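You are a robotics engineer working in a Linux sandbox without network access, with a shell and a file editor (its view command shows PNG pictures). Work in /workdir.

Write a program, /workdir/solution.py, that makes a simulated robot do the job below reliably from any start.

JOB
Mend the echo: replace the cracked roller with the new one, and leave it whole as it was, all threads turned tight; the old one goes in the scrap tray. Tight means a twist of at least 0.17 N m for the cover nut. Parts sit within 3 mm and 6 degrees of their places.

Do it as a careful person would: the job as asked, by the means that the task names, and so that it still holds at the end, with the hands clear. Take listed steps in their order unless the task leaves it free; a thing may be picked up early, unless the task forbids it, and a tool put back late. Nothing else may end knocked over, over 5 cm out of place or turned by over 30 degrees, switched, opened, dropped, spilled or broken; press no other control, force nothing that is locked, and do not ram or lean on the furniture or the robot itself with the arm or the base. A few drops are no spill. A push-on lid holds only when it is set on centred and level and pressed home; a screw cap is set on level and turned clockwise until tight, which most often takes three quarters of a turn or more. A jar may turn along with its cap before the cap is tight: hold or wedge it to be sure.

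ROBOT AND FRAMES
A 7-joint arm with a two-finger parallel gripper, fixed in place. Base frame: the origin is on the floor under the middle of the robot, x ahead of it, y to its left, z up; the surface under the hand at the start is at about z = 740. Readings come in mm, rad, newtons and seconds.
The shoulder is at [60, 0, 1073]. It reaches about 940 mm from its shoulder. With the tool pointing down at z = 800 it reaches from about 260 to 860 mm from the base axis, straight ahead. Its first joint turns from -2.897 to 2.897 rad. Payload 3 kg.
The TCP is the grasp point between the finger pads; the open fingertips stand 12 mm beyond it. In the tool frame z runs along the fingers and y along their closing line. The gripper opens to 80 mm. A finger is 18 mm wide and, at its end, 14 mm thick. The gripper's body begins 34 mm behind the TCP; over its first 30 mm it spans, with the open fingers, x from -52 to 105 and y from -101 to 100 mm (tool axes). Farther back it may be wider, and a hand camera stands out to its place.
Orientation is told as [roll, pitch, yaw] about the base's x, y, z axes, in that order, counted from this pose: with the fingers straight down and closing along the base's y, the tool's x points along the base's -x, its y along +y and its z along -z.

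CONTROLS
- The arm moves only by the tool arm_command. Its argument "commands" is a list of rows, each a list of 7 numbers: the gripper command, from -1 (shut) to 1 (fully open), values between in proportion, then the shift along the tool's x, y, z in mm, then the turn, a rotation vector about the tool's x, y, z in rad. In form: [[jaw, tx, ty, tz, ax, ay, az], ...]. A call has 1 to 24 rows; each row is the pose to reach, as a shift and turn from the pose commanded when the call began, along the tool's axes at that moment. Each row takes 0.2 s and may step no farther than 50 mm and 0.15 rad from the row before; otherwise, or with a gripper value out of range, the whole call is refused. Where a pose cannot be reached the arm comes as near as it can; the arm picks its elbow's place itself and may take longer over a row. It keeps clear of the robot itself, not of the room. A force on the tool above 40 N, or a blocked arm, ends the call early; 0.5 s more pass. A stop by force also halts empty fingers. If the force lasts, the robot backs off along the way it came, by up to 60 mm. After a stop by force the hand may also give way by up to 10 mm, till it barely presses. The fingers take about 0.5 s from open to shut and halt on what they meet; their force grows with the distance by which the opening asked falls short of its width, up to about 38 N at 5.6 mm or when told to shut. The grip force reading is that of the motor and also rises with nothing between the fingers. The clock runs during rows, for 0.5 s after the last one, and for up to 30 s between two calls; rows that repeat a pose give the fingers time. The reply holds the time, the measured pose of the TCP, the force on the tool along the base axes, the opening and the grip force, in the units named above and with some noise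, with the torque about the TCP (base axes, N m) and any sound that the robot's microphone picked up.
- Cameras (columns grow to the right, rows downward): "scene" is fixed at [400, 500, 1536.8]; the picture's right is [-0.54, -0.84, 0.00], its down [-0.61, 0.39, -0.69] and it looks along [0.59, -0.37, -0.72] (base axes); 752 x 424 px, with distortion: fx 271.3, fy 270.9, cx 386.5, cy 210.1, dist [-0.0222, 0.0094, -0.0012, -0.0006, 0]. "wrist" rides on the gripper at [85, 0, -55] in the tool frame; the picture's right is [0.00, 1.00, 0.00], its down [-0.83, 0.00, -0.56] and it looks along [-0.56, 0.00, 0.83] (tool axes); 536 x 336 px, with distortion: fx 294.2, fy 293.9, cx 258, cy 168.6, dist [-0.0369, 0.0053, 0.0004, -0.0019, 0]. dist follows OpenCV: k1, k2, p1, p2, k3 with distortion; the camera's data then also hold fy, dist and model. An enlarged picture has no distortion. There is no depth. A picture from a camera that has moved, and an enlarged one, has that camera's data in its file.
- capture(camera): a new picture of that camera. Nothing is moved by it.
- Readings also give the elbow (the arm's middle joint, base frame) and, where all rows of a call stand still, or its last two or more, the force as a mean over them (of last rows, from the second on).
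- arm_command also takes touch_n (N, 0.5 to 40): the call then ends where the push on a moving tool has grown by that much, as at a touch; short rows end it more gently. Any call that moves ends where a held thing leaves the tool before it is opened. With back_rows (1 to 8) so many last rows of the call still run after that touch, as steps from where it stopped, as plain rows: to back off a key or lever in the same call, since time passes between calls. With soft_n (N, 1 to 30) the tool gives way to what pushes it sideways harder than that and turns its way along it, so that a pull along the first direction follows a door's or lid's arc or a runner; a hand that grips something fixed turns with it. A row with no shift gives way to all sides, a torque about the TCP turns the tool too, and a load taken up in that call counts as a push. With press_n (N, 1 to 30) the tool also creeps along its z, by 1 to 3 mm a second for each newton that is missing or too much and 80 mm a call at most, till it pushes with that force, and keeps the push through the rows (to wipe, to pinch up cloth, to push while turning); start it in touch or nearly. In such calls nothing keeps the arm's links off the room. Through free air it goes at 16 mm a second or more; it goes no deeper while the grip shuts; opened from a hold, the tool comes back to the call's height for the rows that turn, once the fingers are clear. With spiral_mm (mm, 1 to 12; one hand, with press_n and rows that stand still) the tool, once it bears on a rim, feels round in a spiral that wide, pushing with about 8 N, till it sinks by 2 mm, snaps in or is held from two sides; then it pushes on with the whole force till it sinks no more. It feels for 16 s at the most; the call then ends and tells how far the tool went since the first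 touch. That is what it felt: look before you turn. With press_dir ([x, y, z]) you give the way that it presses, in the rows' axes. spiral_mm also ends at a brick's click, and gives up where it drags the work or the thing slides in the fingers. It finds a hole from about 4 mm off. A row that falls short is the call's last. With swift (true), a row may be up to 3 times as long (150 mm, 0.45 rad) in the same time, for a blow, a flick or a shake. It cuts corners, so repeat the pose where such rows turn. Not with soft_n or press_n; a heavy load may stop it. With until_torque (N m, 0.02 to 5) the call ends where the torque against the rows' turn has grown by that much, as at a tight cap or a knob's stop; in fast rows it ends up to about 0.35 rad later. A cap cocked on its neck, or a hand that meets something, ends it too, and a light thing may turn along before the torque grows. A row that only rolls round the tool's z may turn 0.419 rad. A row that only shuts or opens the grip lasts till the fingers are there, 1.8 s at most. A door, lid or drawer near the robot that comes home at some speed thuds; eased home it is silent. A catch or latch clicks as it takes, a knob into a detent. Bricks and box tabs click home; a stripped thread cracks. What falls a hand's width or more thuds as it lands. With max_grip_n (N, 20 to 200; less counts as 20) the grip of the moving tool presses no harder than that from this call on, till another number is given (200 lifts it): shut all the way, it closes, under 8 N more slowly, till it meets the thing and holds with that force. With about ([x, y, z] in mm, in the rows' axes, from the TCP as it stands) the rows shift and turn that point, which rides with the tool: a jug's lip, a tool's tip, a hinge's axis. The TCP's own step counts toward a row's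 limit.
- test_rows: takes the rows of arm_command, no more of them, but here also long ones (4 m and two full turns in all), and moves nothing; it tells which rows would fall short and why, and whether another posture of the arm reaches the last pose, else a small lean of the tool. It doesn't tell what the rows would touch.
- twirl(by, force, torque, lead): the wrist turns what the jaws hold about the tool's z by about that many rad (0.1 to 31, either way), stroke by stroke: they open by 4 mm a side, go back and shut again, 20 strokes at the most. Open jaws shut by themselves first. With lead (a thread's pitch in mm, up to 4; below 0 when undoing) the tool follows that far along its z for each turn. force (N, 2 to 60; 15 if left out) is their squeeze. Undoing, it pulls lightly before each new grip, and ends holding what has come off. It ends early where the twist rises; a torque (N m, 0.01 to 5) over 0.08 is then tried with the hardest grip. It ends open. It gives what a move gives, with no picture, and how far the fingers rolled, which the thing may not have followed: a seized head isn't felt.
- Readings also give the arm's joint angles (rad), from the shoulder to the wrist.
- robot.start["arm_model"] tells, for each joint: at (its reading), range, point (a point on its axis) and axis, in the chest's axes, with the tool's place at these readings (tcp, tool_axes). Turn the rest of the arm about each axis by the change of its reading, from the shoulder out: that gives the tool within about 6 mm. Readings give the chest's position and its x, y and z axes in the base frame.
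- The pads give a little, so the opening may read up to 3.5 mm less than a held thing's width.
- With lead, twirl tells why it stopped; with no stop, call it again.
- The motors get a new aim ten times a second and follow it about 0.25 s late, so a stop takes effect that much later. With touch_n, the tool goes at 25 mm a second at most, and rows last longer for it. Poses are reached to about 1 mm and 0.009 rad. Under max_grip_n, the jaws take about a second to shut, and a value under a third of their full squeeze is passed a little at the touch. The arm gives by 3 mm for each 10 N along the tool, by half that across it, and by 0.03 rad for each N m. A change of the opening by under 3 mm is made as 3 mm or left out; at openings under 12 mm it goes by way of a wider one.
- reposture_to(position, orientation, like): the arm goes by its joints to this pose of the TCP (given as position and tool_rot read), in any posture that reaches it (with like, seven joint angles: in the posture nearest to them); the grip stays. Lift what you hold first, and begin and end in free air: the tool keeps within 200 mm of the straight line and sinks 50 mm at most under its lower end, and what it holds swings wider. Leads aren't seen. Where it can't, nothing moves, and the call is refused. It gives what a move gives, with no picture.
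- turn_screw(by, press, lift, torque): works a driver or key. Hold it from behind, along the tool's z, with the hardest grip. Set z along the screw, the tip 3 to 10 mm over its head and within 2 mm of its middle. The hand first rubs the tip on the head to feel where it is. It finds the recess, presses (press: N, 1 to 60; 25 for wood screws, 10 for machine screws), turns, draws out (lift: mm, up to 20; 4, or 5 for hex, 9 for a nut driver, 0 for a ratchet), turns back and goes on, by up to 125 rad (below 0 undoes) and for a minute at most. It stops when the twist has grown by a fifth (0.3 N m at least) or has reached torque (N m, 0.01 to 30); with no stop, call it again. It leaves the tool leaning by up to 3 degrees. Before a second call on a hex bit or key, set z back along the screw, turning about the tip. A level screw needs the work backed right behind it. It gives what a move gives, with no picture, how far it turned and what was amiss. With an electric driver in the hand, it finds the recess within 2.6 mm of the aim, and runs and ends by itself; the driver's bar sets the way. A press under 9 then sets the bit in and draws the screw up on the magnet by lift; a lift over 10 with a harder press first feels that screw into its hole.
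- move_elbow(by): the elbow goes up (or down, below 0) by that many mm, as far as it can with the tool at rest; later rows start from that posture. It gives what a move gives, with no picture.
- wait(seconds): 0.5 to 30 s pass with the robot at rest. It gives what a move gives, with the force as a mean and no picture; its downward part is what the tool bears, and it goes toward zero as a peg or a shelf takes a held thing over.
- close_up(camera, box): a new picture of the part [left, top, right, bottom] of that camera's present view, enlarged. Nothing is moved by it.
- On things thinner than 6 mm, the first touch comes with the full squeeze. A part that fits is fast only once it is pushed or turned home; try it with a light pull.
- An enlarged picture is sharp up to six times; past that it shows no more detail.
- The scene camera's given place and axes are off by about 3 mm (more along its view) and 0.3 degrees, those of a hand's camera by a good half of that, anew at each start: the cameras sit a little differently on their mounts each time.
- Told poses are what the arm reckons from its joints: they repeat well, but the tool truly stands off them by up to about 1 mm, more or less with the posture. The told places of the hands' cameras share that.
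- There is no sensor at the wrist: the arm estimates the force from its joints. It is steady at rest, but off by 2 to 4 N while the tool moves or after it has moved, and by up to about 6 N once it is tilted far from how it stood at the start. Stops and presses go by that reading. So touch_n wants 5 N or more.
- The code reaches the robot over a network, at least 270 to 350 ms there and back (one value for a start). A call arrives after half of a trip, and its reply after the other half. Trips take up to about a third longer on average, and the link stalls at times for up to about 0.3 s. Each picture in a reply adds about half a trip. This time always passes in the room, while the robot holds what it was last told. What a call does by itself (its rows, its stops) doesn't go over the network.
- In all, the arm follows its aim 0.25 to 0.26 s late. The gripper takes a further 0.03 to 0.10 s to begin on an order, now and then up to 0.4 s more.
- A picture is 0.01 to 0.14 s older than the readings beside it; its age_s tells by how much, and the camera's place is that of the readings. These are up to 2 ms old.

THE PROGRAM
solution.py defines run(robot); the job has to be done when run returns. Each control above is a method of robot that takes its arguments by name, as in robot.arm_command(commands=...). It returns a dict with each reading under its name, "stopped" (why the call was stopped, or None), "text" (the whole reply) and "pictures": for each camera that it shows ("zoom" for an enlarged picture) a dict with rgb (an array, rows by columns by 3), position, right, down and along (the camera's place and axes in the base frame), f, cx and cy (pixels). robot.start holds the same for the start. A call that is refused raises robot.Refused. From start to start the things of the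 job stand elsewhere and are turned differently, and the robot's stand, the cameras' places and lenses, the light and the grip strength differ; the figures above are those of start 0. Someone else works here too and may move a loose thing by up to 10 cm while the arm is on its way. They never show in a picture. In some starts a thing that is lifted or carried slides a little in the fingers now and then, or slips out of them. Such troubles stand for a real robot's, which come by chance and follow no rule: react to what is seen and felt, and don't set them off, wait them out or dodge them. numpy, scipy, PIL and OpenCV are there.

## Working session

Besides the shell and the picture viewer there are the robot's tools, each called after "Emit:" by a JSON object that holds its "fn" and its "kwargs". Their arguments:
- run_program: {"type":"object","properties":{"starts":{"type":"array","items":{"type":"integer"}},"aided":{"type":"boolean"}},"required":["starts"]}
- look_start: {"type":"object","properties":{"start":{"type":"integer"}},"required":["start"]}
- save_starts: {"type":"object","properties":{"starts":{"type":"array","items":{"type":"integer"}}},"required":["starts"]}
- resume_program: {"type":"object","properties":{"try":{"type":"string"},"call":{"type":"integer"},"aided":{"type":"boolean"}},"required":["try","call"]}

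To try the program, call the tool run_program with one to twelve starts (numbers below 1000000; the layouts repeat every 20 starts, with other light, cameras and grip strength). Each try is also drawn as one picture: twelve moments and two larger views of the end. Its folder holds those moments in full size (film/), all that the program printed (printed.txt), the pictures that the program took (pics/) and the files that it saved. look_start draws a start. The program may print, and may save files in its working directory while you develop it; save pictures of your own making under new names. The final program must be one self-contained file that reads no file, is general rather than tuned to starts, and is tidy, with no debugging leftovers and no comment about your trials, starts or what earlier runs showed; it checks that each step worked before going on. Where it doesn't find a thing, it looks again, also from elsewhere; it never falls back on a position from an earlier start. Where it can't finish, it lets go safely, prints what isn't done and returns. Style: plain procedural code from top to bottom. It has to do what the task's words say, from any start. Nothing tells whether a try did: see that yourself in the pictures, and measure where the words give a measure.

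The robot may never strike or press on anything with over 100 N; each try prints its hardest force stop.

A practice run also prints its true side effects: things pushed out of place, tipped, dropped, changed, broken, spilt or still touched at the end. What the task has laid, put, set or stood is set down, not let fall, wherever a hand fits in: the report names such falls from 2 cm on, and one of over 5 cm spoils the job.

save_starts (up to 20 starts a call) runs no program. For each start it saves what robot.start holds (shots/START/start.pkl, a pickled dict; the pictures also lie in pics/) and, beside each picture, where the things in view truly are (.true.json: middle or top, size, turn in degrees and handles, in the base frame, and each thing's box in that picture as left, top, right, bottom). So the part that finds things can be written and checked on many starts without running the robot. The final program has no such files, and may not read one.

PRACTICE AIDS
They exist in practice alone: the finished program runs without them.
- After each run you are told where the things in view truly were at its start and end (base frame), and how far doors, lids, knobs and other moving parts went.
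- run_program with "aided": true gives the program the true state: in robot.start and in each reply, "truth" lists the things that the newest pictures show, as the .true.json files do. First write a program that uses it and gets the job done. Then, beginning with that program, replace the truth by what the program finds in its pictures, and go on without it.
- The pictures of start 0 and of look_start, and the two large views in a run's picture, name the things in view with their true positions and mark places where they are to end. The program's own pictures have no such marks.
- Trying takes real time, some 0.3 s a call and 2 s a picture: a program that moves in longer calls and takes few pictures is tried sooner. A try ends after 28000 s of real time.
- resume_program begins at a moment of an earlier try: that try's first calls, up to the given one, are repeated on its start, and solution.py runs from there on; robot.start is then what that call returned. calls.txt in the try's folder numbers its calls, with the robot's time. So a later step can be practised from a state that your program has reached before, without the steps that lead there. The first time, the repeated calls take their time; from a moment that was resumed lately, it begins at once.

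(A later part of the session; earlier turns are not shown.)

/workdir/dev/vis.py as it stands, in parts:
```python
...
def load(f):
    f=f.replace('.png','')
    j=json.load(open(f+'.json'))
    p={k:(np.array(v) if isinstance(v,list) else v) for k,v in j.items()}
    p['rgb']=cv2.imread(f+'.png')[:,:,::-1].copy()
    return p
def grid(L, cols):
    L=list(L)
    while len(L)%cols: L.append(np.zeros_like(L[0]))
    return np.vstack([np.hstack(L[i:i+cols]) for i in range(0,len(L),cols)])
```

```bash
cd /workdir; ls; cat dev/base.py; cat dev/vis.py; cat dev/mont.py; cat solution.py | tail -60
```

```text
dev
pics
runs
shots
solution.py
start0
import numpy as np, cv2, pickle
from scipy.spatial.transform import Rotation as Rot
R0 = np.diag([-1.0, 1.0, -1.0])
class S: pass
st = S()
def rot_of(rpy): return Rot.from_euler('xyz', rpy).as_matrix() @ R0
def wrap(a): return (a+np.pi)%(2*np.pi)-np.pi
def note(r):
    st.r = r
    if 'position' in r:
        st.p = np.array(r['position'], float); st.R = rot_of(r['tool_rot']); st.q=np.array(r['joint angles']); st.rpy=np.array(r['tool_rot'])
    return r
def short(r):
    return f"t={r.get('time')} p={r.get('position')} rot={r.get('tool_rot')} F={r.get('wrist_force')} M={r.get('moment')} w={r.get('gripper_width')} g={r.get('grasp_force')} q={np.round(r.get('joint angles'),2).tolist()} stop={str(r.get('stopped'))[:60]}" + ''.join(f' {k}={r[k]}' for k in r if not k.startswith('stopped') and k not in ('stopped', 'text', 'time', 'position', 'tool_rot', 'wrist_force', 'moment', 'gripper_width', 'grasp_force', 'joint angles', 'elbow', "joints allow a turn about the tool's z of", 'chest position', 'chest axes', 'truth', 'pictures'))
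def down(yaw, pitch=0.0):
    return Rot.from_euler('z', yaw).as_matrix() @ Rot.from_euler('y', pitch).as_matrix() @ R0
def sync():
    st.cp = st.p.copy(); st.cR = st.R.copy()
def rpy_of(R): return Rot.from_matrix(R @ R0.T).as_euler('xyz')
def send(robot, rows, **kw):
    r = note(robot.arm_command(commands=[[float(x) for x in q] for q in rows], **kw))
    st.cp = st.cp + st.cR @ np.array(rows[-1][1:4]); st.cR = st.cR @ Rot.from_rotvec(rows[-1][4:7]).as_matrix()
    if r['stopped'] or 'press_n' in kw or 'soft_n' in kw or 'out of reach' in r['text']: sync()
    return r
def twirl(robot, **kw):
    r = note(robot.twirl(**kw)); sync(); st.jaw = -1 if st.r['grasp_force']>3 else jaw_of(r['gripper_width']); return r
def move(robot, p, yaw=None, pitch=0.0, jaw=None, step=40, astep=0.14, hold=0, **kw):
    if jaw is not None: st.jaw = jaw
    p = np.array(p, float)
    if yaw is None: yaw = rpy_of(st.cR)[2]
    for _ in range(5):
        rpy = rpy_of(st.cR)
        daz = wrap(np.arctan2(p[1],p[0]-60)-np.arctan2(st.p[1],st.p[0]-60))
        dy = min((wrap(yaw-rpy[2])+k*2*np.pi for k in (-1,0,1)), key=lambda d: abs(st.q[6]+daz-d+0.785))
        if abs(wrap(yaw-rpy[2]))<0.2: dy = wrap(yaw-rpy[2])
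        drpy = np.array([-rpy[0], pitch-rpy[1], dy])
        d = st.cR.T @ (p - st.cp)
        n = int(max(1, np.ceil(np.linalg.norm(d)/step), np.ceil(np.linalg.norm(drpy)/astep)))
        m = min(n, 24-hold, max(1,int(n*2.8/max(abs(dy),1e-6))))
        rows = [[st.jaw, *(d*i/n), *Rot.from_matrix(st.cR.T @ rot_of(rpy+drpy*i/n)).as_rotvec()] for i in range(1, m+1)]
        if m == n: rows += [rows[-1]]*hold
        r = send(robot, rows, **kw)
        if m == n or r['stopped']: return r
def begin(robot):
    note(robot.start); sync(); st.jaw = -1 if robot.start['grasp_force']>3 else jaw_of(robot.start['gripper_width'])
def thing(r, name):
    return [t for t in r['truth'] if t['name'] == name]
def project(pic, P):
    d = np.array(P, float) - pic['position']
    x = d @ pic['right'] / (d @ pic['along']); y = d @ pic['down'] / (d @ pic['along'])
    if 'dist' in pic:
        k1,k2,p1,p2,k3 = pic['dist']; r2 = x*x+y*y; s = 1+k1*r2+k2*r2*r2
        x, y = x*s+2*p1*x*y+p2*(r2+2*x*x), y*s+p1*(r2+2*y*y)+2*p2*x*y
    return np.array([pic['f']*x+pic['cx'], pic.get('fy',pic['f'])*y+pic['cy']])
def zoom(robot, P, z):
    u = project(robot.capture(camera='wrist')['pictures']['wrist'], P); w, h = 536/z, 336/z
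    l = float(np.clip(u[0]-w/2, 0, 536-w)); t = float(np.clip(u[1]-h/2, 0, 336-h))
    return robot.close_up(camera='wrist', box=[round(l), round(t), round(l+w), round(t+h)])
def jaw_of(w): return float(np.clip(w/40-1,-1,1))
def grip(robot, w, n=1, **kw):
    st.jaw = jaw_of(w)
    return send(robot, [[st.jaw,0,0,0,0,0,0]]*n, **kw)
def tr(r):
    for t in r.get('truth',[]): 
        if t['name'] not in ('caddy','echo leaflet','scrap tray','duster'): print('     ',t['name'],t.get('centre'),t.get('size'),t.get('yaw'),t.get('tilt'),t.get('foot_top_z'))
def P(r): print(short(r)); return r
import numpy as np, cv2, pickle, json
def project(pic, P):
    d = np.asarray(P, float) - pic['position']
    z = d @ pic['along']; z = np.where(z>1, z, np.nan)
    x = d @ pic['right'] / z; y = d @ pic['down'] / z
    if 'dist' in pic:
        k1,k2,p1,p2,k3 = pic['dist']; r2 = x*x+y*y; s = 1+k1*r2+k2*r2*r2
        x, y = x*s+2*p1*x*y+p2*(r2+2*x*x), y*s+p1*(r2+2*y*y)+2*p2*x*y
    return np.stack([pic['f']*x+pic['cx'], pic.get('fy',pic['f'])*y+pic['cy']],-1)
def ortho(pic, c, yaw, w, h, res, z):
    ex = np.array([np.cos(yaw), np.sin(yaw),0]); ey = np.array([-np.sin(yaw), np.cos(yaw),0])
    u = (np.arange(int(w/res))+.5)*res-w/2; v = h/2-(np.arange(int(h/res))+.5)*res
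    P = np.array([c[0],c[1],z]) + u[None,:,None]*ex + v[:,None,None]*ey
    m = np.nan_to_num(project(pic,P),nan=-10).astype(np.float32)
    return cv2.remap(pic['rgb'], m[...,0], m[...,1], cv2.INTER_LINEAR)
def load(f):
    f=f.replace('.png','')
    j=json.load(open(f+'.json'))
    p={k:(np.array(v) if isinstance(v,list) else v) for k,v in j.items()}
    p['rgb']=cv2.imread(f+'.png')[:,:,::-1].copy()
    return p
def grid(L, cols):
    L=list(L)
    while len(L)%cols: L.append(np.zeros_like(L[0]))
    return np.vstack([np.hstack(L[i:i+cols]) for i in range(0,len(L),cols)])
import sys, cv2, numpy as np
# mont.py out cols scale files...
out, cols, sc = sys.argv[1], int(sys.argv[2]), float(sys.argv[3])
ims=[cv2.imread(f) for f in sys.argv[4:]]
h=max(i.shape[0] for i in ims); w=max(i.shape[1] for i in ims)
L=[]
for f,i in zip(sys.argv[4:],ims):
    c=np.zeros((h,w,3),np.uint8); c[:i.shape[0],:i.shape[1]]=i
    c=cv2.resize(c,None,fx=sc,fy=sc,interpolation=cv2.INTER_AREA if sc<1 else cv2.INTER_CUBIC)
    cv2.putText(c,'/'.join(f.split('/')[-3:]).replace('/pics','').replace('.png',''),(3,12),0,0.4,(0,255,255),1); L.append(c)
while len(L)%cols: L.append(np.zeros_like(L[0]))
cv2.imwrite(out,np.vstack([np.hstack(L[i:i+cols]) for i in range(0,len(L),cols)]))
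    return r
def twirl(robot, **kw):
    r = note(robot.twirl(**kw)); sync(); st.jaw = -1 if st.r['grasp_force']>3 else jaw_of(r['gripper_width']); return r
def move(robot, p, yaw=None, pitch=0.0, jaw=None, step=40, astep=0.14, hold=0, **kw):
    if jaw is not None: st.jaw = jaw
    p = np.array(p, float)
    if yaw is None: yaw = rpy_of(st.cR)[2]
    for _ in range(5):
        rpy = rpy_of(st.cR)
        daz = wrap(np.arctan2(p[1],p[0]-60)-np.arctan2(st.p[1],st.p[0]-60))
        dy = min((wrap(yaw-rpy[2])+k*2*np.pi for k in (-1,0,1)), key=lambda d: abs(st.q[6]+daz-d+0.785))
        if abs(wrap(yaw-rpy[2]))<0.2: dy = wrap(yaw-rpy[2])
        drpy = np.array([-rpy[0], pitch-rpy[1], dy])
        d = st.cR.T @ (p - st.cp)
        n = int(max(1, np.ceil(np.linalg.norm(d)/step), np.ceil(np.linalg.norm(drpy)/astep)))
        m = min(n, 24-hold, max(1,int(n*2.8/max(abs(dy),1e-6))))
        rows = [[st.jaw, *(d*i/n), *Rot.from_matrix(st.cR.T @ rot_of(rpy+drpy*i/n)).as_rotvec()] for i in range(1, m+1)]
        if m == n: rows += [rows[-1]]*hold
        r = send(robot, rows, **kw)
        if m == n or r['stopped']: return r
def begin(robot):
    note(robot.start); sync(); st.jaw = -1 if robot.start['grasp_force']>3 else jaw_of(robot.start['gripper_width'])
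def thing(r, name):
    return [t for t in r['truth'] if t['name'] == name]
def project(pic, P):
    d = np.array(P, float) - pic['position']
    x = d @ pic['right'] / (d @ pic['along']); y = d @ pic['down'] / (d @ pic['along'])
    if 'dist' in pic:
        k1,k2,p1,p2,k3 = pic['dist']; r2 = x*x+y*y; s = 1+k1*r2+k2*r2*r2
        x, y = x*s+2*p1*x*y+p2*(r2+2*x*x), y*s+p1*(r2+2*y*y)+2*p2*x*y
    return np.array([pic['f']*x+pic['cx'], pic.get('fy',pic['f'])*y+pic['cy']])
def zoom(robot, P, z):
    u = project(robot.capture(camera='wrist')['pictures']['wrist'], P); w, h = 536/z, 336/z
    l = float(np.clip(u[0]-w/2, 0, 536-w)); t = float(np.clip(u[1]-h/2, 0, 336-h))
    return robot.close_up(camera='wrist', box=[round(l), round(t), round(l+w), round(t+h)])
def jaw_of(w): return float(np.clip(w/40-1,-1,1))
def grip(robot, w, n=1, **kw):
    st.jaw = jaw_of(w)
    return send(robot, [[st.jaw,0,0,0,0,0,0]]*n, **kw)
def tr(r):
    for t in r.get('truth',[]): 
        if t['name'] not in ('caddy','echo leaflet','scrap tray','duster'): print('     ',t['name'],t.get('centre'),t.get('size'),t.get('yaw'),t.get('tilt'),t.get('foot_top_z'))
def P(r): print(short(r)); return r
def run(robot):
    begin(robot)
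    log=[]
    def shot(tag):
        r=robot.capture(camera='wrist'); log.append(dict(tag=tag,pic=r['pictures']['wrist'],p=st.p.copy(),R=st.R.copy(),q=st.q.copy(),truth=r['truth']))
    e = thing(robot.start,'tape echo')[0]
    c = np.array(e['centre']); yaw = np.radians(e['yaw']); Y=yaw+np.pi/2
    az=np.arctan2(c[1],c[0]-60)
    for da in (-0.4,0,0.4):
        a=az+da
        r=move(robot,[60+490*np.cos(a),490*np.sin(a),1070],a,0.33,hold=1); shot('survey')
        if 'out of reach' in r['text']: print(short(r))
    for y,z,back in ((Y,980,50),(az+2.35,910,50),(az+0.8,910,40),(az-0.8,910,50),(Y,900,30)):
        r=move(robot,[c[0]-back*np.cos(y),c[1]-back*np.sin(y),z],y,hold=1); shot('cal')
        if 'out of reach' in r['text']: print(short(r))
    print(st.q, grip(robot,0,max_grip_n=200)['grasp_force'])
    pickle.dump(dict(log=log,start=robot.start),open('data.pkl','wb'))
```

View /workdir/start0/pics/000_scene.png

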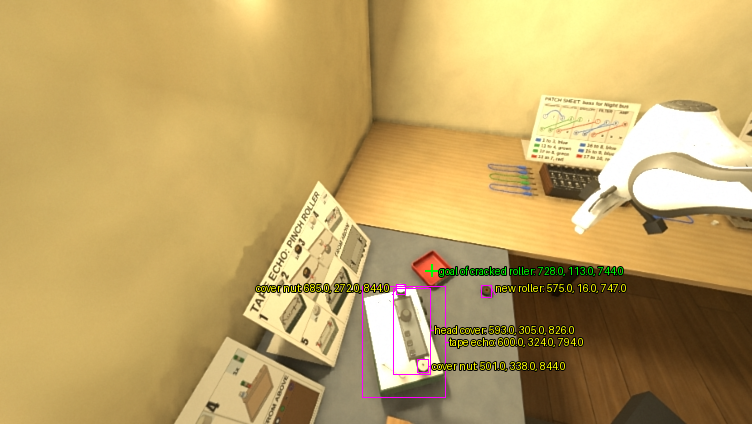

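```bash
cd /workdir; cat > dev/show1.py <<'E'
import sys; sys.path.insert(0,'dev')
from vis import *
L=[]
for s in (20,22,23,24,26,27):
    d=pickle.load(open(f'runs/015_start{s}/data.pkl','rb'))
    for e in d['log'][:4]:
        L.append(cv2.resize(e['pic']['rgb'],None,fx=.8,fy=.8,interpolation=cv2.INTER_AREA))
cv2.imwrite('pics/a.png',grid(L,4)[:,:,::-1])
print(d['start'].keys()); print(d['log'][0]['pic'].keys()); print(d['start']['truth'])
E
python3 dev/show1.py
```

```text
dict_keys(['stopped', 'text', 'time', 'position', 'tool_rot', 'wrist_force', 'moment', 'gripper_width', 'grasp_force', 'joint angles', 'elbow', 'chest position', 'chest axes', 'truth', 'pictures', 'arm_model'])
dict_keys(['position', 'right', 'down', 'along', 'f', 'cx', 'cy', 'fy', 'dist', 'model', 'age_s', 'rgb'])
[{'name': 'tape echo', 'centre': [461.0, 182.0, 794.0], 'size': [240.0, 171.0, 107.0], 'yaw': -42.0, 'tilt': 0, 'foot_top_z': [740.0, 847.0]}, {'name': 'new roller', 'centre': [331.0, 336.0, 747.0], 'size': [31.0, 31.0, 14.0], 'yaw': -138.0, 'tilt': 0, 'foot_top_z': [740.0, 754.0]}, {'name': 'head cover', 'centre': [448.0, 168.0, 826.0], 'size': [220.0, 50.0, 20.0], 'yaw': -42.0, 'tilt': 0, 'foot_top_z': [816.0, 836.0]}, {'name': 'cover nut', 'centre': [375.0, 233.0, 844.0], 'size': [24.0, 24.0, 15.0], 'yaw': -42.0, 'tilt': 0, 'foot_top_z': [836.0, 851.0]}, {'name': 'cover nut', 'centre': [521.0, 102.0, 844.0], 'size': [24.0, 24.0, 15.0], 'yaw': -42.0, 'tilt': 0, 'foot_top_z': [836.0, 851.0]}, {'name': 'scrap tray', 'top': [533.0, 371.0, 744.0], 'size': [90.0, 90.0], 'yaw': 173.0}, {'name': 'caddy', 'centre': [222.0, 505.0, 766.0], 'size': [228.0, 276.0, 52.0], 'yaw': -45.0, 'tilt': 0, 'foot_top_z': [740.0, 792.0]}]
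```

View /workdir/pics/a.png

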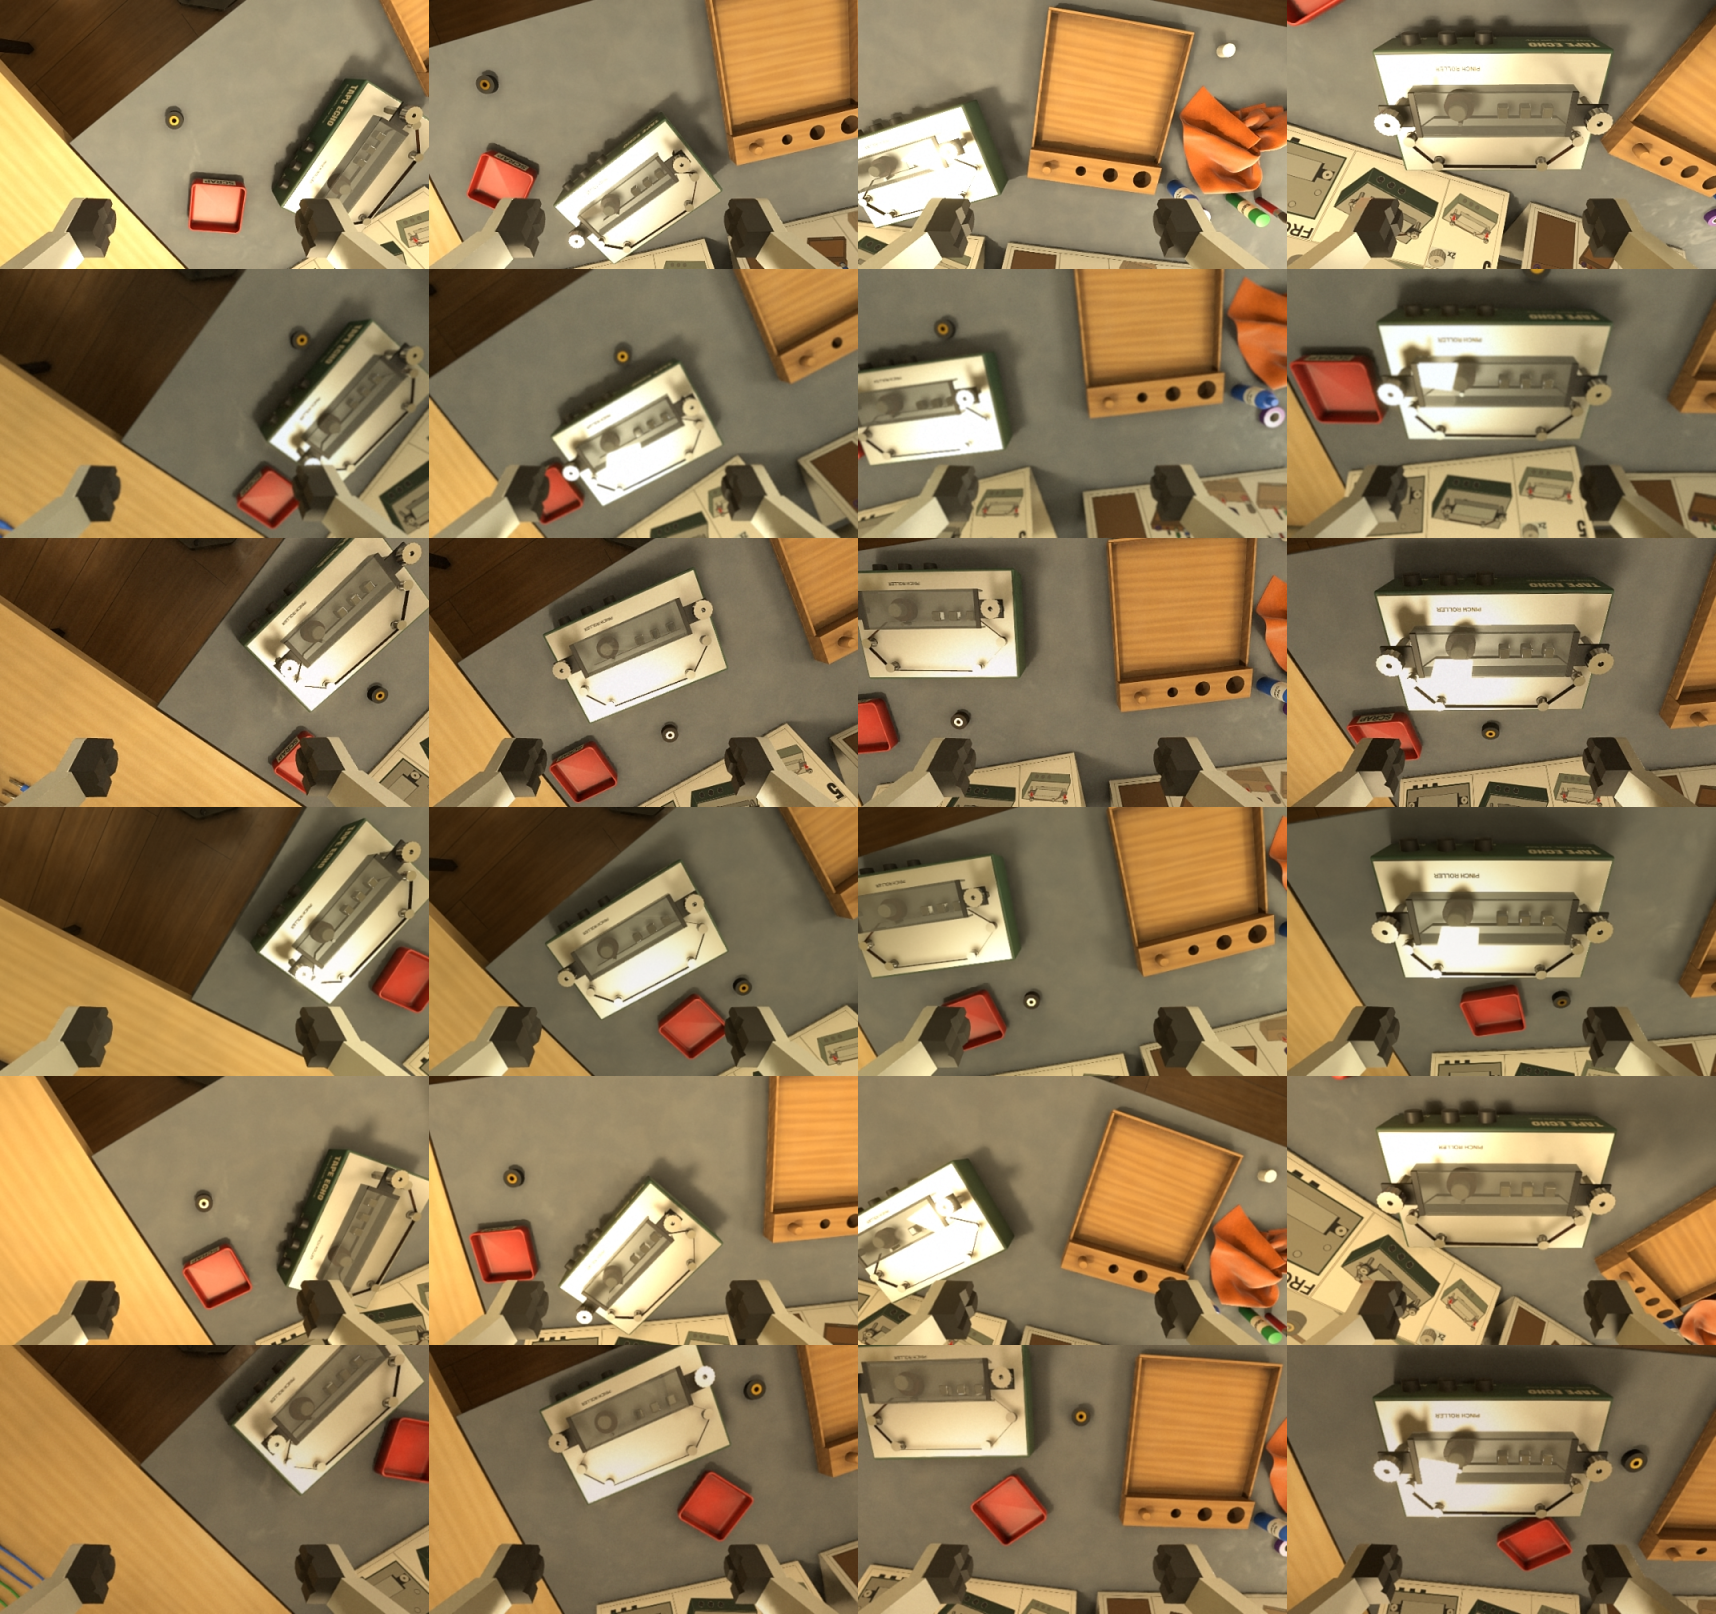

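```bash
cd /workdir; cat > dev/show1.py <<'E'
import sys; sys.path.insert(0,'dev')
from vis import *
L=[]
for s in (20,22,29,30,35,39):
    d=pickle.load(open(f'runs/015_start{s}/data.pkl','rb'))
    for e in d['log'][4:]:
        L.append(cv2.resize(e['pic']['rgb'],None,fx=.8,fy=.8,interpolation=cv2.INTER_AREA))
cv2.imwrite('pics/a.png',grid(L,4)[:,:,::-1])
E
python3 dev/show1.py
```

```text
(no output)
```

View /workdir/pics/a.png

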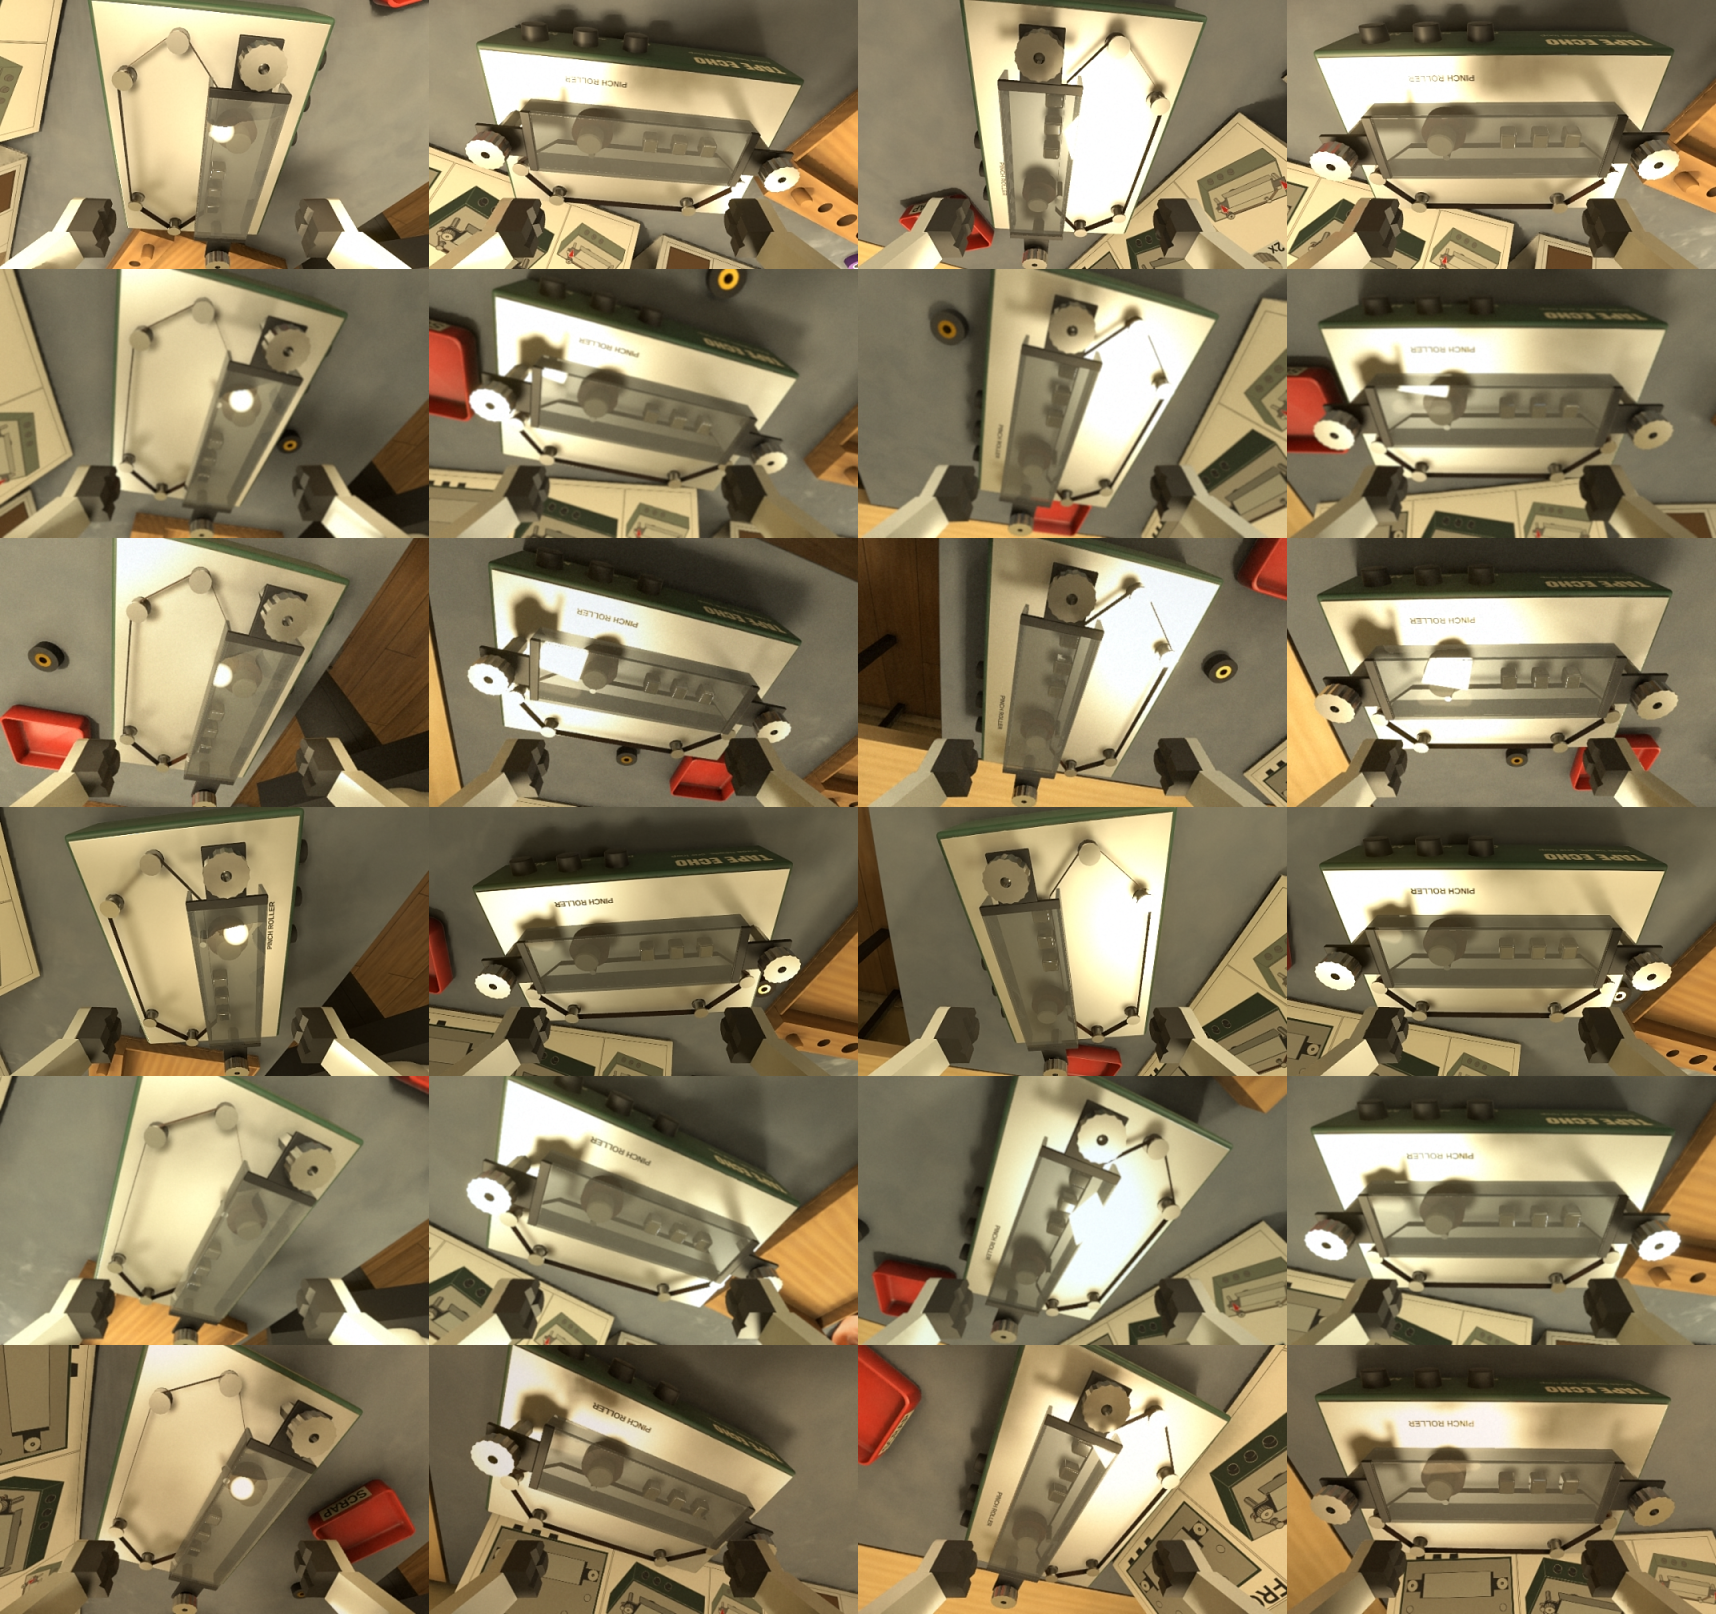

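```bash
cd /workdir; ls runs/ | head -50; ls runs/0{02,03,04,05,06,07,08,09,10,11,12}_start*/pics/*zoom*.png 2>/dev/null | wc -l; python3 - <<'E'
import pickle,numpy as np
for s in range(20):
    d=pickle.load(open(f'shots/{s}/start.pkl','rb'))
    import json,glob
    t=json.load(open(sorted(glob.glob(f'shots/{s}/pics/*scene.true.json'))[0]))
    t=t if isinstance(t,list) else t.get('things',t)
    e=[x for x in t if x['name']=='tape echo']
    print(s,d['position'],d['tool_rot'],e[0]['centre'] if e else None,e[0]['size'] if e else None,e[0]['yaw'] if e else None, e[0]['foot_top_z'] if e else None)
E
```

```text
002_start1
003_start1
004_start8
005_start8
006_start8
007_start8
008_start8
009_start8
010_start8
011_start8
012_start8
013_start8
014_start3
015_start20
015_start22
015_start23
015_start24
015_start26
015_start27
015_start29
015_start30
015_start32
015_start35
015_start37
015_start39
36
0 [498.4, -149.7, 1056.9] [0.0, 0.0, 0.0] [600.0, 324.0, 794.0] [240.0, 171.0, 107.0] -20.0 [740.0, 847.0]
1 [439.0, 207.7, 1057.9] [0.0, -0.003, 0.002] [631.0, 260.0, 794.0] [240.0, 171.0, 107.0] -34.0 [740.0, 847.0]
2 [417.6, -163.1, 1134.4] [0.002, 0.002, 0.0] [621.0, 154.0, 794.0] [240.0, 171.0, 107.0] -44.0 [740.0, 847.0]
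3 [396.5, 63.2, 1057.2] [0.001, 0.0, 0.0] [528.0, 130.0, 794.0] [240.0, 171.0, 107.0] -52.0 [740.0, 847.0]
4 [467.1, -102.7, 1055.7] [0.0, 0.0, -0.002] [585.0, 65.0, 794.0] [240.0, 171.0, 107.0] -52.0 [740.0, 847.0]
5 [351.1, 435.2, 1033.6] [-0.002, 0.0, 0.0] [616.0, 295.0, 794.0] [240.0, 171.0, 107.0] -45.0 [740.0, 847.0]
6 [424.8, 163.5, 1027.4] [0.0, 0.0, 0.0] [536.0, 388.0, 794.0] [240.0, 171.0, 107.0] -1.0 [740.0, 847.0]
7 [386.7, 314.9, 1036.3] [0.0, 0.0, 0.0] [461.0, 182.0, 794.0] [240.0, 171.0, 107.0] -42.0 [740.0, 847.0]
8 [401.7, -62.0, 1056.8] [0.0, 0.0, 0.0] [661.0, 388.0, 794.0] [240.0, 171.0, 107.0] -67.0 [740.0, 847.0]
9 [406.5, 313.4, 1027.2] [0.0, 0.0, 0.0] [525.0, 142.0, 794.0] [240.0, 171.0, 107.0] -42.0 [740.0, 847.0]
10 [429.4, -104.7, 1066.7] [0.0, 0.0, 0.0] [545.0, 135.0, 794.0] [240.0, 171.0, 107.0] -24.0 [740.0, 847.0]
11 [412.1, -118.9, 1064.0] [-0.003, 0.002, 0.0] [490.0, 226.0, 794.0] [240.0, 171.0, 107.0] -42.0 [740.0, 847.0]
12 [409.4, 50.2, 1088.3] [0.002, -0.003, 0.0] [590.0, 407.0, 794.0] [240.0, 171.0, 107.0] -44.0 [740.0, 847.0]
13 [487.3, 190.6, 1065.1] [0.0, 0.0, 0.0] [586.0, 143.0, 794.0] [240.0, 171.0, 107.0] -37.0 [740.0, 847.0]
14 [374.6, 307.7, 1128.7] [0.0, 0.002, -0.002] [586.0, 262.0, 794.0] [240.0, 171.0, 107.0] -36.0 [740.0, 847.0]
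15 [374.2, 28.6, 1131.1] [0.0, 0.0, 0.0] [465.0, 279.0, 794.0] [240.0, 171.0, 107.0] -33.0 [740.0, 847.0]
16 [414.5, 282.7, 1051.7] [0.0, 0.0, 0.0] [546.0, 460.0, 794.0] [240.0, 171.0, 107.0] -9.0 [740.0, 847.0]
17 [313.4, 344.0, 1112.5] [-0.001, 0.0, 0.002] [178.0, 459.0, 794.0] [240.0, 171.0, 107.0] 46.0 [740.0, 847.0]
18 [190.8, 468.3, 1063.7] [0.002, 0.0, 0.002] [542.0, 448.0, 794.0] [240.0, 171.0, 107.0] -47.0 [740.0, 847.0]
19 [429.8, 225.2, 1092.2] [0.0, 0.0, 0.0] [743.0, 233.0, 794.0] [240.0, 171.0, 107.0] -50.0 [740.0, 847.0]
```

```bash
cd /workdir; cat > dev/show1.py <<'E'
import sys; sys.path.insert(0,'dev')
from vis import *
L=[]
for s in (20,30):
    d=pickle.load(open(f'runs/015_start{s}/data.pkl','rb'))
    for e in (d['log'][4],d['log'][7]):
        L.append(cv2.resize(e['pic']['rgb'],None,fx=1.7,fy=1.7,interpolation=cv2.INTER_CUBIC))
cv2.imwrite('pics/a.png',grid(L,2)[:,:,::-1])
E
python3 dev/show1.py
```

```text
(no output)
```

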